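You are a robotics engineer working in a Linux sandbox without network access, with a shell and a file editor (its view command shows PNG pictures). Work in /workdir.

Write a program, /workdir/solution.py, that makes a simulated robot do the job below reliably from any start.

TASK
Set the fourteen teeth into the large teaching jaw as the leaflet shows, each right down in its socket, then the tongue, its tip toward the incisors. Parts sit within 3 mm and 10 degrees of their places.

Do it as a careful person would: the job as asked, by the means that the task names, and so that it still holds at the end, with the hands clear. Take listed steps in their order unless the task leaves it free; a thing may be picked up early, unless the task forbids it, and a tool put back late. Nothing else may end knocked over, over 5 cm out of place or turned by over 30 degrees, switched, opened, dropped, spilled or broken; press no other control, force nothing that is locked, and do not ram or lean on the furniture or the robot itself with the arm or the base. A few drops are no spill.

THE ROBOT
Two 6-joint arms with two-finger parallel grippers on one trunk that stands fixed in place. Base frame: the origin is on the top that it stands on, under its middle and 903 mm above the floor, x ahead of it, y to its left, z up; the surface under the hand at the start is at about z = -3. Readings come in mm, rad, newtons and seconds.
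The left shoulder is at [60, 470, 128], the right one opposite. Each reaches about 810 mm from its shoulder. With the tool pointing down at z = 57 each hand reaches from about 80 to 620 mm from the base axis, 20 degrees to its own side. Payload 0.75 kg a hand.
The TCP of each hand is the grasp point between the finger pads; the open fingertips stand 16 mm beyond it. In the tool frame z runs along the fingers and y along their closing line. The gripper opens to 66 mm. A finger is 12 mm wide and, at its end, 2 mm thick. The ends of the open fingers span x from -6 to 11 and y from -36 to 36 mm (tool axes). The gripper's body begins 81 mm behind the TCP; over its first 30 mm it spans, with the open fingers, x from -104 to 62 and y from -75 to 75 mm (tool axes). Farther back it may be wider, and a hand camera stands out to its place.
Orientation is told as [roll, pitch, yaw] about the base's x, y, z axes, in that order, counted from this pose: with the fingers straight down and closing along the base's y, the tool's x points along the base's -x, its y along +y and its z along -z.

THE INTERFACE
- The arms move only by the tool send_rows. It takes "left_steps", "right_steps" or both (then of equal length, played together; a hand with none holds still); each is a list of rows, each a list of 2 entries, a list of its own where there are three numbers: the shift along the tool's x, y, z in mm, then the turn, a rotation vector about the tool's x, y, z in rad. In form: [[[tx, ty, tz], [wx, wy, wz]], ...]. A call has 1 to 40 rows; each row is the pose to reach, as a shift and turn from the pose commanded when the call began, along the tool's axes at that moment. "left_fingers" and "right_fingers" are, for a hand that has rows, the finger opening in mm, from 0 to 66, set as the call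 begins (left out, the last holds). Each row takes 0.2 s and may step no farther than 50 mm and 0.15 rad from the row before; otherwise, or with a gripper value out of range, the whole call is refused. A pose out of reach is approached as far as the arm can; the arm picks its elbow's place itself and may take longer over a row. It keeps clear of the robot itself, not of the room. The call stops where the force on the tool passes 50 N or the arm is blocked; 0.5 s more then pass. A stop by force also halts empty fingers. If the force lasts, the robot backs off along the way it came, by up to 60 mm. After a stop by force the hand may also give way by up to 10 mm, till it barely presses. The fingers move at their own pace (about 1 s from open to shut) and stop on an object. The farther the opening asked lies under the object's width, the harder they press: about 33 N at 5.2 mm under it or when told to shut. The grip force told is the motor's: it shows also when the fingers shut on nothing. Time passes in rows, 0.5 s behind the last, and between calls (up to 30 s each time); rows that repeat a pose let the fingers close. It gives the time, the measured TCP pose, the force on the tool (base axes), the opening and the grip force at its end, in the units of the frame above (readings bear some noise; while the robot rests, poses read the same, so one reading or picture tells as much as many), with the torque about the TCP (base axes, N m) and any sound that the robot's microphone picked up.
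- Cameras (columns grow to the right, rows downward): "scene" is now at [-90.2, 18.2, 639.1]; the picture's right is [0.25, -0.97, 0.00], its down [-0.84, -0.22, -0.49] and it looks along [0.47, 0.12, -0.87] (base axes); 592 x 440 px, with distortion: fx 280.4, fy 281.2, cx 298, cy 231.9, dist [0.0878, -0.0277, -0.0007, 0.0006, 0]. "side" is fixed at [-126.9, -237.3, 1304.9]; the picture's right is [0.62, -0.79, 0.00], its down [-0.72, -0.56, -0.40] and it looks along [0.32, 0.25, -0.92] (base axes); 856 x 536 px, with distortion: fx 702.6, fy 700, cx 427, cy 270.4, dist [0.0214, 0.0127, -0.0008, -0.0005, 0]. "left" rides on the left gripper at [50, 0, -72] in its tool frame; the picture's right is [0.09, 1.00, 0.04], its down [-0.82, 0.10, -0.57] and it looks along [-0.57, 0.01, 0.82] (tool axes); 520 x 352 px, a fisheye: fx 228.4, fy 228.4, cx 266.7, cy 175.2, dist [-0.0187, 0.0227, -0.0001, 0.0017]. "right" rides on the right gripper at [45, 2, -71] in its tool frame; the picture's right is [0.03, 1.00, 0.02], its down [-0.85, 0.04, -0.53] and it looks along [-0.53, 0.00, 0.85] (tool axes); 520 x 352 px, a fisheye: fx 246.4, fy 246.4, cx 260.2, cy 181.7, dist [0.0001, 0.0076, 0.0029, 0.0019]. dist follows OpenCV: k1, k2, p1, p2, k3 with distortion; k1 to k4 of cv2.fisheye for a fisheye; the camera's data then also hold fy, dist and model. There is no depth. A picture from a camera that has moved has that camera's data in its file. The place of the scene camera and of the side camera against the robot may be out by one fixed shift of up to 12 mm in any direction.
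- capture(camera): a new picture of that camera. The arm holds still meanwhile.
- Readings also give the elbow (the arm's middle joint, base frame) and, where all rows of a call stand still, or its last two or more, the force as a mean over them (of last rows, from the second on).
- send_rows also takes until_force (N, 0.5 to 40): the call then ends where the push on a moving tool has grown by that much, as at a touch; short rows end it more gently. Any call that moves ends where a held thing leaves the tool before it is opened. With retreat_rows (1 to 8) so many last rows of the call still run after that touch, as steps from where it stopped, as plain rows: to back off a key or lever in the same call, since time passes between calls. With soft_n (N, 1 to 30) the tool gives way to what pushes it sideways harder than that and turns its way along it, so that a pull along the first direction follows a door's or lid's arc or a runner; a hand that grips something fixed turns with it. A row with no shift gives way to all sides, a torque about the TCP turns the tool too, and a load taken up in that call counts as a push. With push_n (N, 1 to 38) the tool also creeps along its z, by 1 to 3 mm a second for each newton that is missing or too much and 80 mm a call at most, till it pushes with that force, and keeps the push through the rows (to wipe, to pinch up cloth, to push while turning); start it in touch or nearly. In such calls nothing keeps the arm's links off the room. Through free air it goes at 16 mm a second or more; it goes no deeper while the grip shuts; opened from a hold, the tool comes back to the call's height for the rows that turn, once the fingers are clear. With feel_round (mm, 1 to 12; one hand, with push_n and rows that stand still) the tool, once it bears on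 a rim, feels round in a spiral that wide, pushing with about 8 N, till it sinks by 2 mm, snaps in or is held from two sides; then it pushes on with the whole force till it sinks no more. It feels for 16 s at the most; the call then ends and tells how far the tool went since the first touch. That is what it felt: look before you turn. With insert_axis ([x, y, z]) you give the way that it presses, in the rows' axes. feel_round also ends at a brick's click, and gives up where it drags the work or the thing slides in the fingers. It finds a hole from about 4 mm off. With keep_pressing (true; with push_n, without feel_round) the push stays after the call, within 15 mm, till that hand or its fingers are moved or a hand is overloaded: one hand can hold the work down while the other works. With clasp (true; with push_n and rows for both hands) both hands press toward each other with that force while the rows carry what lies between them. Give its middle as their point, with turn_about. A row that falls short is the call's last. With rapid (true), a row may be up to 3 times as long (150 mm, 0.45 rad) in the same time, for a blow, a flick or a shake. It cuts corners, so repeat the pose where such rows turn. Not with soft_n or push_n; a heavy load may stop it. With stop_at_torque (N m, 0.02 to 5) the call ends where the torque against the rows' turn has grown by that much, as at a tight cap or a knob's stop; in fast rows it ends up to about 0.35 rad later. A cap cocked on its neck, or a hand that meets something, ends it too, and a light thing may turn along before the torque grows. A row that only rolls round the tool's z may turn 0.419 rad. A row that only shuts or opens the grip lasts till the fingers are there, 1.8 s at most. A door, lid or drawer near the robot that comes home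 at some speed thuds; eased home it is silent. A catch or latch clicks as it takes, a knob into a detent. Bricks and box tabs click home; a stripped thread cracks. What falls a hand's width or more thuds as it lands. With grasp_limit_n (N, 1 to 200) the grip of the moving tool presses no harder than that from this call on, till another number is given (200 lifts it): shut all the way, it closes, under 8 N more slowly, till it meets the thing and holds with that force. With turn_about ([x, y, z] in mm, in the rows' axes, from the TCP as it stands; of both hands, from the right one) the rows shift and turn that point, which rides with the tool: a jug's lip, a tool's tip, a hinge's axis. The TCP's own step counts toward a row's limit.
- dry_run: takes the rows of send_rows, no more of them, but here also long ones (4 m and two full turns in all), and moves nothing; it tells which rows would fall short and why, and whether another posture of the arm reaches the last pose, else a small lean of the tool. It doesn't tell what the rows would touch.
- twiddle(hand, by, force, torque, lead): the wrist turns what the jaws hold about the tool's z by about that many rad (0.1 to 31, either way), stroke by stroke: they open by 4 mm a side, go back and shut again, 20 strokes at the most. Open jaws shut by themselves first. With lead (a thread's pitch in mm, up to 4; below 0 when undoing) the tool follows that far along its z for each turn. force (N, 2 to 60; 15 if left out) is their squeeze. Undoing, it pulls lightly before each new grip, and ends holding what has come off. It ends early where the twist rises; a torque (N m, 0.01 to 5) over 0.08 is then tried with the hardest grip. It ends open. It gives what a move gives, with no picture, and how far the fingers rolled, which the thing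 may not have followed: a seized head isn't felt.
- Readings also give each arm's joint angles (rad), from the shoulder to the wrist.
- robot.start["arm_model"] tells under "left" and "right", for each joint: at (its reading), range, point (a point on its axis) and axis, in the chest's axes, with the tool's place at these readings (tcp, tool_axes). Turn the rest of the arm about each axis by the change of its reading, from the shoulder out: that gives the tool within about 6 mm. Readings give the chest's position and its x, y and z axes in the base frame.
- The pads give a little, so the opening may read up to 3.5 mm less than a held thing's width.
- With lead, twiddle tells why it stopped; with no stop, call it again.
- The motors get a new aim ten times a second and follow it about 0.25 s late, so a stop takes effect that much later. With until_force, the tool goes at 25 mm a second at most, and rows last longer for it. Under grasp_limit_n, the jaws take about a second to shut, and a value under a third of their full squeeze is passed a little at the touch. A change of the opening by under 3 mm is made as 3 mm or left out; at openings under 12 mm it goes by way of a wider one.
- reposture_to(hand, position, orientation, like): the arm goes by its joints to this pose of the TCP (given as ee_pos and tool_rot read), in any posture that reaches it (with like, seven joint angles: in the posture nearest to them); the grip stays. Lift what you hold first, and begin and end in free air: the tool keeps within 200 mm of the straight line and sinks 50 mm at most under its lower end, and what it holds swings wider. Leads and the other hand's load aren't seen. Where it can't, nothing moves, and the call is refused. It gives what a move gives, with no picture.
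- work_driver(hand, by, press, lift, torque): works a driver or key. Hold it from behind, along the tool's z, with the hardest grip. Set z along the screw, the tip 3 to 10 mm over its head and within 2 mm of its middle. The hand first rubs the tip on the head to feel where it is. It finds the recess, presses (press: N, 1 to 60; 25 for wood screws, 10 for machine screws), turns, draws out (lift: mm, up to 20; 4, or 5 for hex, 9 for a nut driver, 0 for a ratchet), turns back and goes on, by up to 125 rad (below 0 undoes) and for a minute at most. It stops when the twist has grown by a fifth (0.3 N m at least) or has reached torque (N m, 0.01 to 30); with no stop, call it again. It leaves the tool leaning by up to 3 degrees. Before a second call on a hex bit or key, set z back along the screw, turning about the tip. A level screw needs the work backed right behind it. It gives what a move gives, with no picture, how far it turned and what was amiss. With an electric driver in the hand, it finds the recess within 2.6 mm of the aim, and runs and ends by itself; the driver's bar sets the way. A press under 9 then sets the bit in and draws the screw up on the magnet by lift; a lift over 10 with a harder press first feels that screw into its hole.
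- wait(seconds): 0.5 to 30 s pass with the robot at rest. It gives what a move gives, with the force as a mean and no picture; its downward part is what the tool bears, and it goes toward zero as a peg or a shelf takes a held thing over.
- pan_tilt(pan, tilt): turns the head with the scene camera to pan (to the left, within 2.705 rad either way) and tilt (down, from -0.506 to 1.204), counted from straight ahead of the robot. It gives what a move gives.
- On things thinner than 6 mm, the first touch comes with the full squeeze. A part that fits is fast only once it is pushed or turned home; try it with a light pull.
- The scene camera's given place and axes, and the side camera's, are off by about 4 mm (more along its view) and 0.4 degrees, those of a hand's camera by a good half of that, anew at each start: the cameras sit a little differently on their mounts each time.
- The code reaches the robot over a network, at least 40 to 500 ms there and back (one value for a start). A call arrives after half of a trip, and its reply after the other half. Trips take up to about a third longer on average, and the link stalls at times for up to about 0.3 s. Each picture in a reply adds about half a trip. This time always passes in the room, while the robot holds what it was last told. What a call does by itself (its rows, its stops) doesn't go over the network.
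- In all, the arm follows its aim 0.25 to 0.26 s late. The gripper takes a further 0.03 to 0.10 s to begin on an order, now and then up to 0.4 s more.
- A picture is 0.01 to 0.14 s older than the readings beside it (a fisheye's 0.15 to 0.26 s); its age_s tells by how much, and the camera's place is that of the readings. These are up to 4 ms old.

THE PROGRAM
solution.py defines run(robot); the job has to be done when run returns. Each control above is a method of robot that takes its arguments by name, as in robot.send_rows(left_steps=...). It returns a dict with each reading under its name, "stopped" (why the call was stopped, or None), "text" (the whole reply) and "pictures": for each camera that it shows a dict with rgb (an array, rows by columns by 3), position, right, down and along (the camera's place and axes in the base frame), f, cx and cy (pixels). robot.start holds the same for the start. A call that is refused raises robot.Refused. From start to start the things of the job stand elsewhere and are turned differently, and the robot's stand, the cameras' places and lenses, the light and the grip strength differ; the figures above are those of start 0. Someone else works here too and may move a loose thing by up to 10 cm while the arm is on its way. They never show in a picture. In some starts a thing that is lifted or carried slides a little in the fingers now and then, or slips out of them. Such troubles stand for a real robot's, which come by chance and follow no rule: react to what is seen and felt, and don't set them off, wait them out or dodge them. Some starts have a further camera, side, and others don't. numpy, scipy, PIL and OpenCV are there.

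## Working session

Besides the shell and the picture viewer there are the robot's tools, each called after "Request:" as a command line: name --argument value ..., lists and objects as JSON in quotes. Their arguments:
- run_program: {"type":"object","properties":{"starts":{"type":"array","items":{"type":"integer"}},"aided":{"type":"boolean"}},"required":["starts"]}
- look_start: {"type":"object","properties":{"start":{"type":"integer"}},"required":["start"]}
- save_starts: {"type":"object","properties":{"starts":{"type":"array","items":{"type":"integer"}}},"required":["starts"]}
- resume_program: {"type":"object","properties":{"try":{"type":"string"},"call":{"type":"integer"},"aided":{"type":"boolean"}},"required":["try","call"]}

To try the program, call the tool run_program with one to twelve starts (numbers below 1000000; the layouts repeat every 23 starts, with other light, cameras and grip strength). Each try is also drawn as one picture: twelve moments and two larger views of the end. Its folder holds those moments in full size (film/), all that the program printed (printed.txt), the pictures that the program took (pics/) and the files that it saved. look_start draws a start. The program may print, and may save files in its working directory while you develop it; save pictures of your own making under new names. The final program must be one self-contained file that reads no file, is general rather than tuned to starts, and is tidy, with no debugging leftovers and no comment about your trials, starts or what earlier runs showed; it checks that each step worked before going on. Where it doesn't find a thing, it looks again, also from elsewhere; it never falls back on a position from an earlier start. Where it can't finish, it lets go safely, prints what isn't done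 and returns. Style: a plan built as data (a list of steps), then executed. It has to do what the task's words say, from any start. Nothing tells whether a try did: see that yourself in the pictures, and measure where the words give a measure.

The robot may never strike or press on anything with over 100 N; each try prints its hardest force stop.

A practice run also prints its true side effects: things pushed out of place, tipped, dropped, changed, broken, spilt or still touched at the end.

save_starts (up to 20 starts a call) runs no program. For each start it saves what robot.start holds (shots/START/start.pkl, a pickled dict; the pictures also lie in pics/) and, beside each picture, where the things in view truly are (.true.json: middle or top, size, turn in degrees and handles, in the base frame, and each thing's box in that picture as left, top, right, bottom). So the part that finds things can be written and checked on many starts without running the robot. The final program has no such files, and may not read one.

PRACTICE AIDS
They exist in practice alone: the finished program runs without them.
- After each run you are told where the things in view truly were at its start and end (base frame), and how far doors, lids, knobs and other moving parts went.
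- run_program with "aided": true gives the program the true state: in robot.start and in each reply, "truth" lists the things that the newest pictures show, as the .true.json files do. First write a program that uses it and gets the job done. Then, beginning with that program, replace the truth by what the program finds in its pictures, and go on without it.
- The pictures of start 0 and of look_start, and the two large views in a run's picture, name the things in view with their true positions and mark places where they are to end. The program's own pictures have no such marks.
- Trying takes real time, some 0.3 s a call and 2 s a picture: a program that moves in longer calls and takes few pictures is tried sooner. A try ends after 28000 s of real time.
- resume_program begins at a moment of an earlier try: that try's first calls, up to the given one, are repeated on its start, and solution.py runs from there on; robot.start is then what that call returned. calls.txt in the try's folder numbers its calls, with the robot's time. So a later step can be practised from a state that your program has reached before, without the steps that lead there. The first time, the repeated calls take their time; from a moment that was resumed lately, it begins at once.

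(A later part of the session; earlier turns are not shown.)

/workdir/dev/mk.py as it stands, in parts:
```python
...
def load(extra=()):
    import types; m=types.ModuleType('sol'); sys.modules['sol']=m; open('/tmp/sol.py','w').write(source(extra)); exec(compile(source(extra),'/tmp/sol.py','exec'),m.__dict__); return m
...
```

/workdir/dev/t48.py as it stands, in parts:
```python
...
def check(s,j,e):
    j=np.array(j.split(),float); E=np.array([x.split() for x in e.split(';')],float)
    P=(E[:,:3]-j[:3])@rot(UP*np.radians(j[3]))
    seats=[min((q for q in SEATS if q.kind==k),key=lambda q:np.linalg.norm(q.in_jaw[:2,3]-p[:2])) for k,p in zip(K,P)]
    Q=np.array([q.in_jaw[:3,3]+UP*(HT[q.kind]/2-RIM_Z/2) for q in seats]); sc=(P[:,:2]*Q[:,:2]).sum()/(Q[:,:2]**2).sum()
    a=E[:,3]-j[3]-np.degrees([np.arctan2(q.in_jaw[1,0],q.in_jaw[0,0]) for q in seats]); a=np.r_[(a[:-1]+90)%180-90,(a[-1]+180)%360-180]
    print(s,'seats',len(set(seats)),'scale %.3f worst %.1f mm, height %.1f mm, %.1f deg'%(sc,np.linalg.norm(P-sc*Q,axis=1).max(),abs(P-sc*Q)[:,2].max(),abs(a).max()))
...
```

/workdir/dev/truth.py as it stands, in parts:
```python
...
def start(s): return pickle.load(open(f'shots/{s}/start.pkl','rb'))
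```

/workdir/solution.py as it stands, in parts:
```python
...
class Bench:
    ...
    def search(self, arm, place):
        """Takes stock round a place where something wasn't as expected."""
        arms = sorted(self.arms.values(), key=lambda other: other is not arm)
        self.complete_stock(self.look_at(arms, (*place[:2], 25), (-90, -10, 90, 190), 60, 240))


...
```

```bash
cd /workdir && ls runs/030_start314889/pics | sed -n '1,4p'; ls runs/030_start314889/pics | wc -l; python3 - <<'E'
import glob,re
for d in sorted(glob.glob('runs/030_*'))+['runs/029_start114','runs/029_start118','runs/029_start112']:
    L=[l.split() for l in open(d+'/calls.txt')]; s=''.join({'send_rows':'s','capture':'C','wait':'W'}.get(l[3],'r') for l in L)
    print(d,len(s),[(m.start()+1,m.group().count('C'),s[:m.start()].count('C')) for m in re.finditer(r'(?<=s)(?:r?s{1,2}C){4,}',s) if float(L[m.end()][1])-float(L[m.end()-1][1])>0 and m.group().count('C')>=4 and min(float(L[i][1])-float(L[i-2][1]) for i in range(m.start(),m.end()) if s[i]=='C' and i>m.end()-8)>2.0])
E
```

```text
000_left.json
000_left.png
000_right.json
000_right.png
316
runs/030_start268546 516 [(497, 8, 151)]
runs/030_start311826 545 [(526, 8, 150)]
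runs/030_start314889 546 [(527, 8, 146)]
runs/030_start338806 554 [(118, 8, 36), (462, 4, 127), (535, 8, 147)]
runs/030_start400747 510 [(491, 8, 142)]
runs/030_start413610 481 [(18, 13, 6), (62, 4, 22), (86, 4, 29), (111, 4, 36), (140, 4, 45), (172, 4, 52), (196, 4, 59), (221, 4, 66), (252, 4, 73), (275, 4, 80), (300, 4, 87), (324, 4, 94), (349, 4, 101), (373, 4, 108), (397, 4, 115), (420, 9, 122), (462, 8, 135)]
runs/030_start519254 458 [(18, 13, 6), (61, 4, 22), (87, 4, 29), (110, 4, 36), (137, 4, 43), (162, 4, 50), (187, 4, 57), (211, 4, 64), (238, 4, 71), (263, 4, 78), (289, 4, 85), (313, 4, 92), (337, 4, 99), (363, 4, 106), (388, 10, 113), (439, 8, 126)]
runs/030_start540798 500 [(481, 8, 135)]
runs/030_start614481 460 [(18, 13, 6), (61, 4, 22), (86, 4, 29), (114, 4, 36), (138, 4, 43), (162, 4, 50), (248, 4, 71), (273, 4, 78), (299, 4, 85), (324, 4, 92), (350, 4, 99), (374, 4, 106), (402, 10, 113), (441, 8, 126)]
runs/030_start719674 513 [(200, 4, 59), (433, 4, 124), (494, 8, 144)]
runs/030_start980014 446 [(88, 4, 29), (244, 4, 71), (268, 4, 78), (427, 8, 126)]
runs/029_start114 515 [(496, 8, 141)]
runs/029_start118 482 [(18, 13, 6), (62, 4, 22), (86, 4, 29), (112, 4, 36), (136, 4, 43), (162, 4, 50), (216, 4, 64), (242, 4, 71), (266, 4, 78), (290, 4, 85), (314, 8, 92), (347, 4, 103), (371, 4, 110), (396, 4, 117), (422, 10, 124), (463, 8, 137)]
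runs/029_start112 482 [(18, 12, 6), (63, 4, 22), (94, 4, 29), (121, 4, 36), (152, 4, 43), (179, 4, 50), (211, 4, 57), (239, 4, 64), (264, 4, 71), (289, 4, 78), (318, 4, 85), (342, 4, 92), (367, 4, 99), (418, 10, 113), (463, 8, 126)]
```

```bash
cd /workdir && cat > dev/t49.py <<'E'
import glob,re,json,sys
for d in sys.argv[1:]:
    F=[f for f in sorted(glob.glob(d+'/pics/*.json')) if re.search(r'\d+_(left|right)\.json',f) and '/000_' not in f]
    z=[json.load(open(f))['position'][2] for f in F]; s=''.join('H' if x>205 else 'l' for x in z)
    print(d,'waits',open(d+'/calls.txt').read().count('wait'),[(F[m.start()].split('/')[-1][:3],len(m.group())) for m in re.finditer('H{4,}',s)])
E
python3 dev/t49.py runs/030_* runs/029_start112 runs/029_start114 runs/029_start118; md5sum solution.py; python3 -c "
import random
r=random.SystemRandom(); L=[5,0,8,11,2]; print([r.randrange(3000,43000)*23+k for k in L],L)"
```

```text
runs/030_start268546 waits 0 [('011', 32), ('510', 7), ('550', 6)]
runs/030_start311826 waits 0 [('011', 16), ('542', 6), ('580', 6)]
runs/030_start314889 waits 1 [('011', 16), ('538', 7), ('580', 6)]
runs/030_start338806 waits 0 [('011', 16), ('152', 4), ('544', 7), ('588', 6)]
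runs/030_start400747 waits 0 [('011', 16), ('502', 7), ('544', 6)]
runs/030_start413610 waits 0 [('011', 16), ('470', 7), ('516', 6)]
runs/030_start519254 waits 0 [('011', 16), ('442', 7), ('497', 6)]
runs/030_start540798 waits 0 [('011', 16), ('491', 7), ('533', 6)]
runs/030_start614481 waits 0 [('011', 16), ('450', 7), ('493', 6)]
runs/030_start719674 waits 0 [('011', 16), ('505', 7), ('547', 6)]
runs/030_start980014 waits 0 [('011', 16), ('436', 7), ('478', 6)]
runs/029_start112 waits 0 [('011', 16), ('468', 7), ('517', 6)]
runs/029_start114 waits 1 [('011', 16), ('279', 4), ('504', 7), ('548', 6)]
runs/029_start118 waits 0 [('011', 16), ('363', 5), ('475', 7), ('520', 6)]
d8ed2dfe0e1823b0139a499d2269fefe  solution.py
[678137, 167463, 369273, 590260, 725951] [5, 0, 8, 11, 2]
```

Request:
run_program --starts '[879732,167463,369273,590260]'

```text
start 879732: the program ran to its end; ended at 1030 s after 485 calls; force stops 0; side effects: none; picture: runs/032_start879732/film.png
truly, at the start (base frame, mm): large incisor middle [244.0, 127.0, 35.0], turned 47.0 degrees; large incisor middle [324.0, -209.0, 35.0], turned 172.0 degrees; large canine middle [309.0, 192.0, 37.0], turned 78.0 degrees; large premolar middle [224.0, -314.0, 24.0], turned -52.0 degrees; large premolar middle [300.0, 88.0, 32.0], turned -41.0 degrees; large molar middle [379.0, -205.0, 32.0], turned -88.0 degrees; large molar middle [496.0, 220.0, 7.0], turned -173.0 degrees; large incisor middle [331.0, -261.0, 31.0], turned 118.0 degrees; large incisor middle [365.0, 198.0, 31.0], turned -121.0 degrees; large canine middle [278.0, -190.0, 37.0], turned 69.0 degrees; large premolar middle [286.0, 263.0, 24.0], turned 93.0 degrees; large premolar middle [208.0, -200.0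, 24.0], turned 120.0 degrees; large molar middle [431.0, 140.0, 32.0], turned 94.0 degrees; large molar middle [276.0, 151.0, 29.0], turned 22.0 degrees; model tongue middle [459.0, -244.0, 28.0], turned -86.0 degrees; large teaching jaw middle [358.0, -36.0, 32.0], turned -86.0 degrees
truly, at the end (base frame, mm): large incisor middle [296.0, -32.0, 59.0], turned 86.0 degrees; large incisor middle [297.0, -49.0, 59.0], turned 107.0 degrees; large canine middle [309.0, 3.0, 58.0], turned 53.0 degrees; large premolar middle [354.0, -103.0, 57.0], turned -21.0 degrees; large premolar middle [326.0, 18.0, 57.0], turned -143.0 degrees; large molar middle [381.0, -110.0, 58.0], turned 171.0 degrees; large molar middle [414.0, -114.0, 58.0], turned 177.0 degrees; large incisor middle [303.0, -66.0, 59.0], turned -62.0 degrees; large incisor middle [299.0, -13.0, 59.0], turned 68.0 degrees; large canine middle [316.0, -82.0, 58.0], turned -44.0 degrees; large premolar middle [344.0, 30.0, 57.0], turned -155.0 degrees; large premolar middle [333.0, -95.0, 57.0], turned 150.0 degrees; large molar middle [403.0, 49.0, 58.0], turned -169.0 degrees; large molar middle [370.0, 41.0, 58.0], turned -162.0 degrees; model tongue middle [395.0, -33.0, 43.0], turned -176.0 degrees; rumpled scrub top middle [310.0, 444.0, 39.0], its own corners (two of the hem, then the upper outer ends) [[325.0, 351.0, -2.0], [290.0, 453.0, -3.0], [444.0, 373.0, 7.0], [255.0, 371.0, -4.0]], the middle of its top edge [334.0, 556.0, 0.0], 12% lying open

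start 167463: the program ran to its end; ended at 1021 s after 519 calls; force stops 0; side effects: none; picture: runs/032_start167463/film.png
truly, at the start (base frame, mm): large incisor middle [257.0, 207.0, 37.0], turned -117.0 degrees; large incisor middle [304.0, -123.0, 34.0], turned -83.0 degrees; large canine middle [313.0, 261.0, 39.0], turned 149.0 degrees; large premolar middle [199.0, -148.0, 27.0], turned 130.0 degrees; large premolar middle [483.0, 166.0, 35.0], turned 102.0 degrees; large molar middle [341.0, -180.0, 32.0], turned -16.0 degrees; large molar middle [511.0, 304.0, 24.0], turned -179.0 degrees; large incisor middle [287.0, -205.0, 34.0], turned -163.0 degrees; large incisor middle [403.0, 274.0, 34.0], turned -15.0 degrees; large canine middle [268.0, -122.0, 39.0], turned 102.0 degrees; large premolar middle [214.0, 278.0, 27.0], turned -169.0 degrees; large premolar middle [188.0, 10.0, 6.0], turned 91.0 degrees; large molar middle [480.0, 259.0, 32.0], turned -2.0 degrees; large molar middle [374.0, 240.0, 32.0], turned 84.0 degrees; model tongue middle [440.0, -189.0, 31.0], turned -91.0 degrees; large teaching jaw middle [357.0, 31.0, 35.0], turned -91.0 degrees
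truly, at the end (base frame, mm): large incisor middle [294.0, 23.0, 62.0], turned 98.0 degrees; large incisor middle [299.0, 58.0, 62.0], turned -116.0 degrees; large canine middle [312.0, 75.0, 61.0], turned -133.0 degrees; large premolar middle [326.0, -26.0, 60.0], turned 146.0 degrees; large premolar middle [349.0, 100.0, 60.0], turned -157.0 degrees; large molar middle [373.0, -47.0, 61.0], turned -15.0 degrees; large molar middle [406.0, -54.0, 61.0], turned 172.0 degrees; large incisor middle [298.0, 5.0, 62.0], turned 114.0 degrees; large incisor middle [293.0, 41.0, 62.0], turned 79.0 degrees; large canine middle [309.0, -12.0, 61.0], turned -49.0 degrees; large premolar middle [329.0, 90.0, 60.0], turned -148.0 degrees; large premolar middle [346.0, -38.0, 60.0], turned 156.0 degrees; large molar middle [410.0, 113.0, 61.0], turned 6.0 degrees; large molar middle [376.0, 108.0, 61.0], turned 13.0 degrees; model tongue middle [395.0, 30.0, 46.0], turned 179.0 degrees; rumpled scrub top middle [353.0, 513.0, 41.0], its own corners (two of the hem, then the upper outer ends) [[359.0, 419.0, 1.0], [334.0, 524.0, -1.0], [480.0, 430.0, 9.0], [292.0, 445.0, -2.0]], the middle of its top edge [388.0, 623.0, 2.0], 12% lying open

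start 369273: the program ran to its end; ended at 1098 s after 550 calls; force stops 0; side effects: none; picture: runs/032_start369273/film.png
truly, at the start (base frame, mm): large incisor middle [239.0, 92.0, 38.0], turned -101.0 degrees; large incisor middle [309.0, -246.0, 38.0], turned -77.0 degrees; large canine middle [290.0, 149.0, 40.0], turned -48.0 degrees; large premolar middle [501.0, -351.0, 28.0], turned -77.0 degrees; large premolar middle [371.0, 153.0, 35.0], turned -21.0 degrees; large molar middle [364.0, -244.0, 35.0], turned 2.0 degrees; large molar middle [294.0, 249.0, 25.0], turned -95.0 degrees; large incisor middle [313.0, -350.0, 35.0], turned -22.0 degrees; large incisor middle [343.0, 176.0, 35.0], turned 7.0 degrees; large canine middle [275.0, -236.0, 40.0], turned 42.0 degrees; large premolar middle [481.0, 167.0, 28.0], turned -89.0 degrees; large premolar middle [211.0, -204.0, 28.0], turned -135.0 degrees; large molar middle [496.0, -44.0, 11.0], turned 92.0 degrees; large molar middle [315.0, 65.0, 32.0], turned 29.0 degrees; model tongue middle [443.0, -285.0, 32.0], turned -88.0 degrees; large teaching jaw middle [348.0, -74.0, 36.0], turned -88.0 degrees
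truly, at the end (base frame, mm): large incisor middle [290.0, -50.0, 63.0], turned -113.0 degrees; large incisor middle [286.0, -85.0, 63.0], turned -80.0 degrees; large canine middle [301.0, -33.0, 61.0], turned 50.0 degrees; large premolar middle [321.0, -131.0, 60.0], turned -29.0 degrees; large premolar middle [342.0, -141.0, 60.0], turned 158.0 degrees; large molar middle [369.0, -149.0, 61.0], turned -11.0 degrees; large molar middle [362.0, 3.0, 61.0], turned 16.0 degrees; large incisor middle [286.0, -67.0, 63.0], turned 82.0 degrees; large incisor middle [293.0, -102.0, 63.0], turned -63.0 degrees; large canine middle [304.0, -118.0, 61.0], turned 135.0 degrees; large premolar middle [337.0, -7.0, 60.0], turned 25.0 degrees; large premolar middle [317.0, -18.0, 60.0], turned -145.0 degrees; large molar middle [394.0, 10.0, 61.0], turned -171.0 degrees; large molar middle [401.0, -154.0, 61.0], turned -4.0 degrees; model tongue middle [385.0, -72.0, 47.0], turned -177.0 degrees; rumpled scrub top middle [314.0, 407.0, 42.0], its own corners (two of the hem, then the upper outer ends) [[327.0, 313.0, 2.0], [295.0, 417.0, 0.0], [447.0, 332.0, 10.0], [258.0, 335.0, 0.0]], the middle of its top edge [342.0, 519.0, 3.0], 12% lying open

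start 590260: the program ran to its end; ended at 1096 s after 553 calls; force stops 0; side effects: none; picture: runs/032_start590260/film.png
truly, at the start (base frame, mm): large incisor middle [239.0, 146.0, 29.0], turned -70.0 degrees; large incisor middle [307.0, -191.0, 29.0], turned -80.0 degrees; large canine middle [273.0, 238.0, 35.0], turned 48.0 degrees; large premolar middle [500.0, -275.0, 30.0], turned 72.0 degrees; large premolar middle [493.0, 68.0, 12.0], turned 89.0 degrees; large molar middle [359.0, -187.0, 27.0], turned 35.0 degrees; large molar middle [466.0, 259.0, 20.0], turned 174.0 degrees; large incisor middle [322.0, -265.0, 29.0], turned 19.0 degrees; large incisor middle [329.0, 216.0, 29.0], turned -146.0 degrees; large canine middle [279.0, -204.0, 38.0], turned -10.0 degrees; large premolar middle [218.0, 49.0, 30.0], turned 165.0 degrees; large premolar middle [246.0, -304.0, 22.0], turned -67.0 degrees; large molar middle [376.0, 123.0, 27.0], turned 25.0 degrees; large molar middle [364.0, 173.0, 27.0], turned -177.0 degrees; model tongue middle [467.0, -223.0, 26.0], turned -83.0 degrees; large teaching jaw middle [356.0, -25.0, 30.0], turned -83.0 degrees
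truly, at the end (base frame, mm): large incisor middle [294.0, -24.0, 57.0], turned 90.0 degrees; large incisor middle [304.0, -58.0, 57.0], turned 123.0 degrees; large canine middle [306.0, 11.0, 55.0], turned 55.0 degrees; large premolar middle [356.0, -92.0, 54.0], turned -15.0 degrees; large premolar middle [339.0, 39.0, 54.0], turned 32.0 degrees; large molar middle [382.0, -97.0, 55.0], turned 174.0 degrees; large molar middle [364.0, 51.0, 55.0], turned -159.0 degrees; large incisor middle [297.0, -41.0, 57.0], turned 106.0 degrees; large incisor middle [298.0, -7.0, 57.0], turned -108.0 degrees; large canine middle [317.0, -72.0, 55.0], turned -35.0 degrees; large premolar middle [322.0, 26.0, 54.0], turned -138.0 degrees; large premolar middle [336.0, -84.0, 54.0], turned 154.0 degrees; large molar middle [395.0, 61.0, 55.0], turned 14.0 degrees; large molar middle [415.0, -99.0, 55.0], turned 1.0 degrees; model tongue middle [392.0, -21.0, 41.0], turned -173.0 degrees; rumpled scrub top middle [282.0, 451.0, 37.0], its own corners (two of the hem, then the upper outer ends) [[302.0, 359.0, -3.0], [262.0, 459.0, -5.0], [420.0, 388.0, 6.0], [231.0, 375.0, -5.0]], the middle of its top edge [300.0, 565.0, -1.0], 12% lying open
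```

```bash
cd /workdir && export OMP_NUM_THREADS=1 && python3 - <<'E'
import sys; sys.path.insert(0,'dev')
from t48 import *
check(879732,"358 -36 32 -86","296 -32 59 86;297 -49 59 107;309 3 58 53;354 -103 57 -21;326 18 57 -143;381 -110 58 171;414 -114 58 177;303 -66 59 -62;299 -13 59 68;316 -82 58 -44;344 30 57 -155;333 -95 57 150;403 49 58 -169;370 41 58 -162;395 -33 43 -176")
check(167463,"357 31 35 -91","294 23 62 98;299 58 62 -116;312 75 61 -133;326 -26 60 146;349 100 60 -157;373 -47 61 -15;406 -54 61 172;298 5 62 114;293 41 62 79;309 -12 61 -49;329 90 60 -148;346 -38 60 156;410 113 61 6;376 108 61 13;395 30 46 179")
check(369273,"348 -74 36 -88","290 -50 63 -113;286 -85 63 -80;301 -33 61 50;321 -131 60 -29;342 -141 60 158;369 -149 61 -11;362 3 61 16;286 -67 63 82;293 -102 63 -63;304 -118 61 135;337 -7 60 25;317 -18 60 -145;394 10 61 -171;401 -154 61 -4;385 -72 47 -177")
check(590260,"356 -25 30 -83","294 -24 57 90;304 -58 57 123;306 11 55 55;356 -92 54 -15;339 39 54 32;382 -97 55 174;364 51 55 -159;297 -41 57 106;298 -7 57 -108;317 -72 55 -35;322 26 54 -138;336 -84 54 154;395 61 55 14;415 -99 55 1;392 -21 41 -173")
import cv2,glob
def strip(d,a,b,n):
    F=[f for f in sorted(glob.glob(f'runs/{d}/pics/*.png')) if a<=int(f.split('/')[-1][:3])<=b][:n]; print(d,[f.split('/')[-1] for f in F])
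    return [cv2.putText(cv2.resize(cv2.imread(f),(390,264)),f.split('/')[-1],(5,15),0,.5,(0,255,255)) for f in F]
A=strip('030_start314889',138,215,8); B=strip('030_start338806',138,165,8)
I=(A+[A[0]*0]*8)[:8]+(B+[A[0]*0]*8)[:8]; cv2.imwrite('v/final_events.png',np.vstack([np.hstack(I[k:k+4]) for k in range(0,16,4)]))
E
python3 dev/t49.py runs/032_*; cat runs/032_*/printed.txt; cmp solution.py runs/032_start590260/solution.py && echo same; sed -n 116,140p runs/030_start314889/calls.txt | tr '\n' ';'
```

```text
879732 seats 15 scale 1.001 worst 1.4 mm, height 0.4 mm, 4.4 deg
167463 seats 15 scale 1.025 worst 1.4 mm, height 0.6 mm, 1.4 deg
369273 seats 15 scale 1.001 worst 1.8 mm, height 1.0 mm, 2.3 deg
590260 seats 15 scale 0.984 worst 1.6 mm, height 0.5 mm, 6.2 deg
030_start314889 ['139_left.png', '141_left.png', '145_left.png', '157_left.png', '161_right.png', '165_left.png', '167_left.png', '170_left.png']
030_start338806 ['144_left.png', '146_left.png', '149_left.png', '152_left.png', '154_left.png', '158_left.png', '160_left.png', '162_left.png']
runs/032_start167463 waits 0 [('011', 16), ('510', 7), ('554', 6)]
runs/032_start369273 waits 0 [('011', 16), ('542', 7), ('585', 6)]
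runs/032_start590260 waits 0 [('011', 16), ('541', 7), ('589', 6)]
runs/032_start879732 waits 0 [('011', 16), ('473', 7), ('518', 6)]
same
116 281.6 s send_rows;117 281.7 s capture;118 282.7 s send_rows;119 283.7 s send_rows;120 285.3 s send_rows;121 285.3 s capture;122 286.4 s send_rows;123 287.4 s send_rows;124 288.2 s send_rows;125 289.7 s send_rows;126 291.5 s send_rows;127 294.2 s send_rows;128 296.3 s wait;129 298.1 s send_rows;130 299.0 s reposture_to;131 300.5 s send_rows;132 300.6 s capture;133 308.0 s send_rows;134 314.9 s send_rows;135 315.0 s capture;136 322.2 s send_rows;137 329.2 s send_rows;138 329.2 s capture;139 331.9 s send_rows;140 331.9 s capture;
```

View /workdir/v/final_events.png

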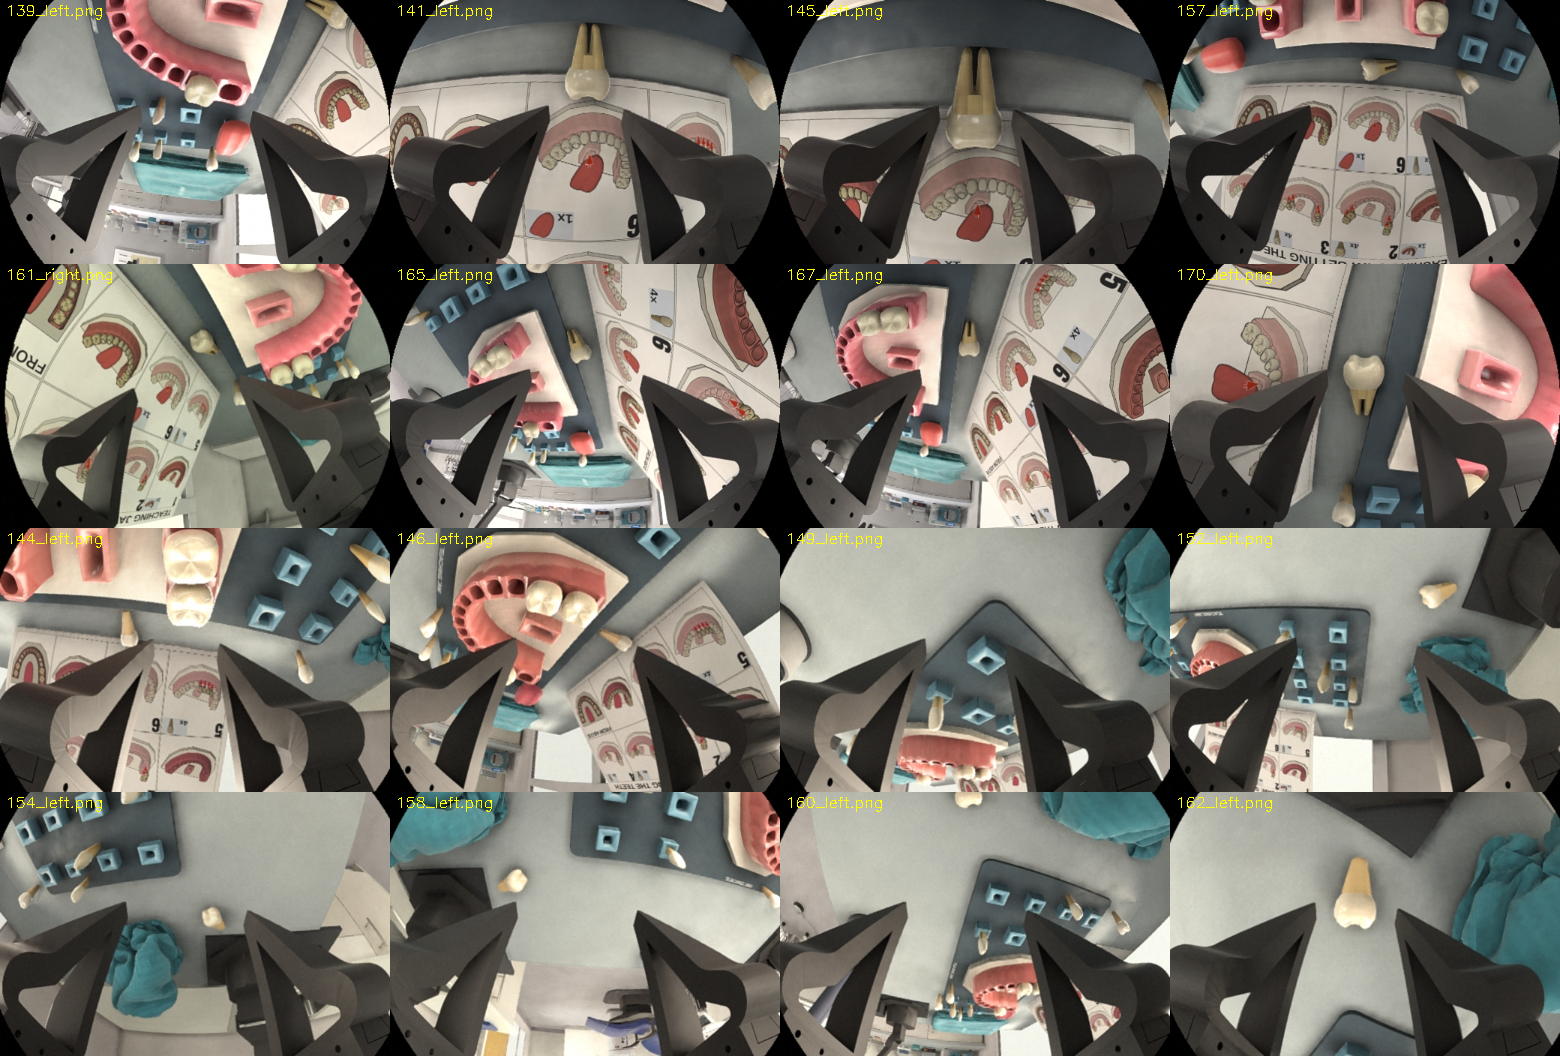

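View /workdir/runs/032_start590260/film.png

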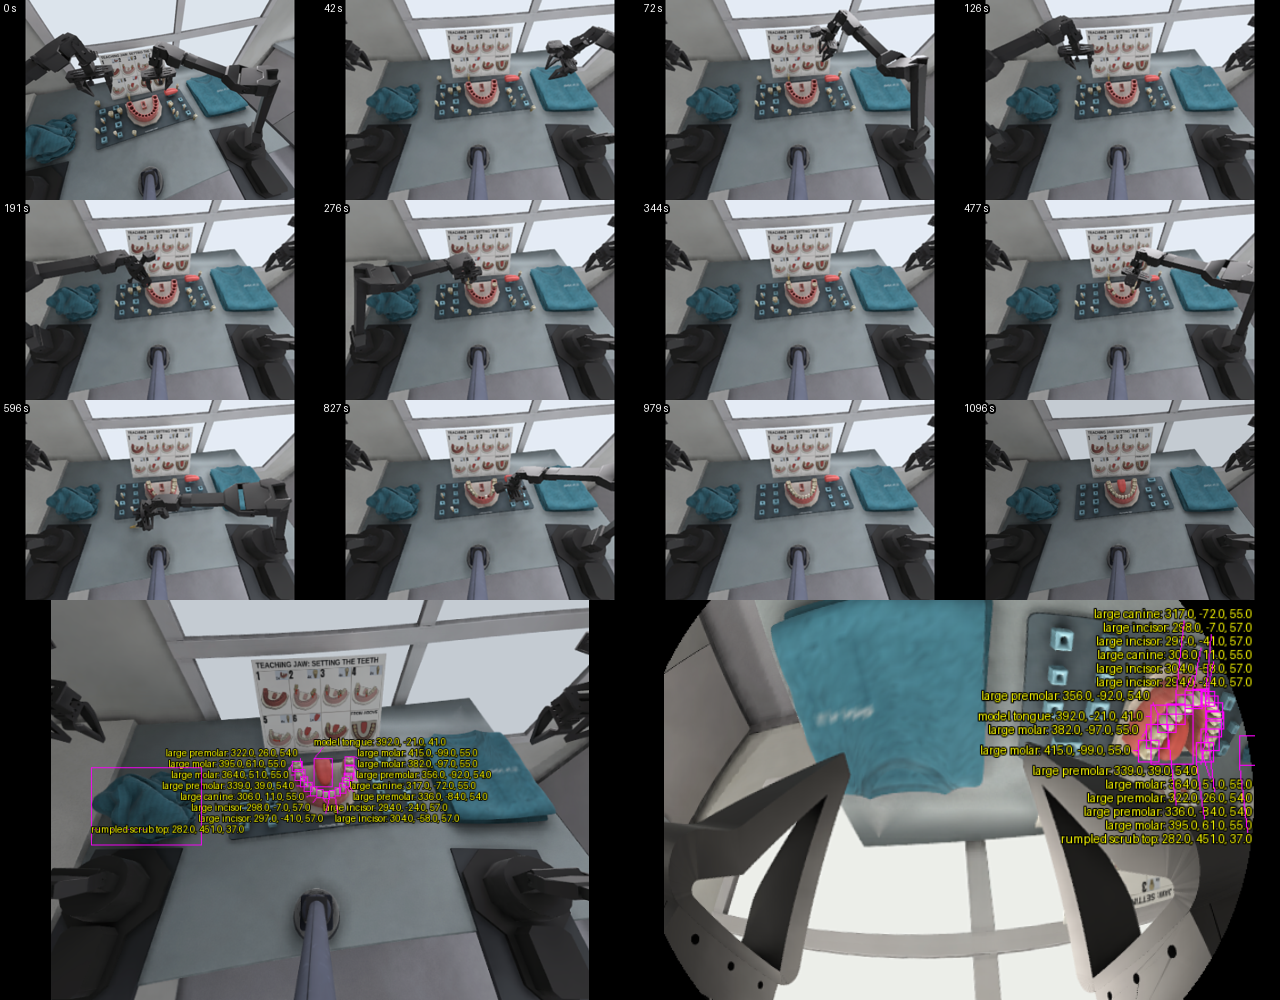

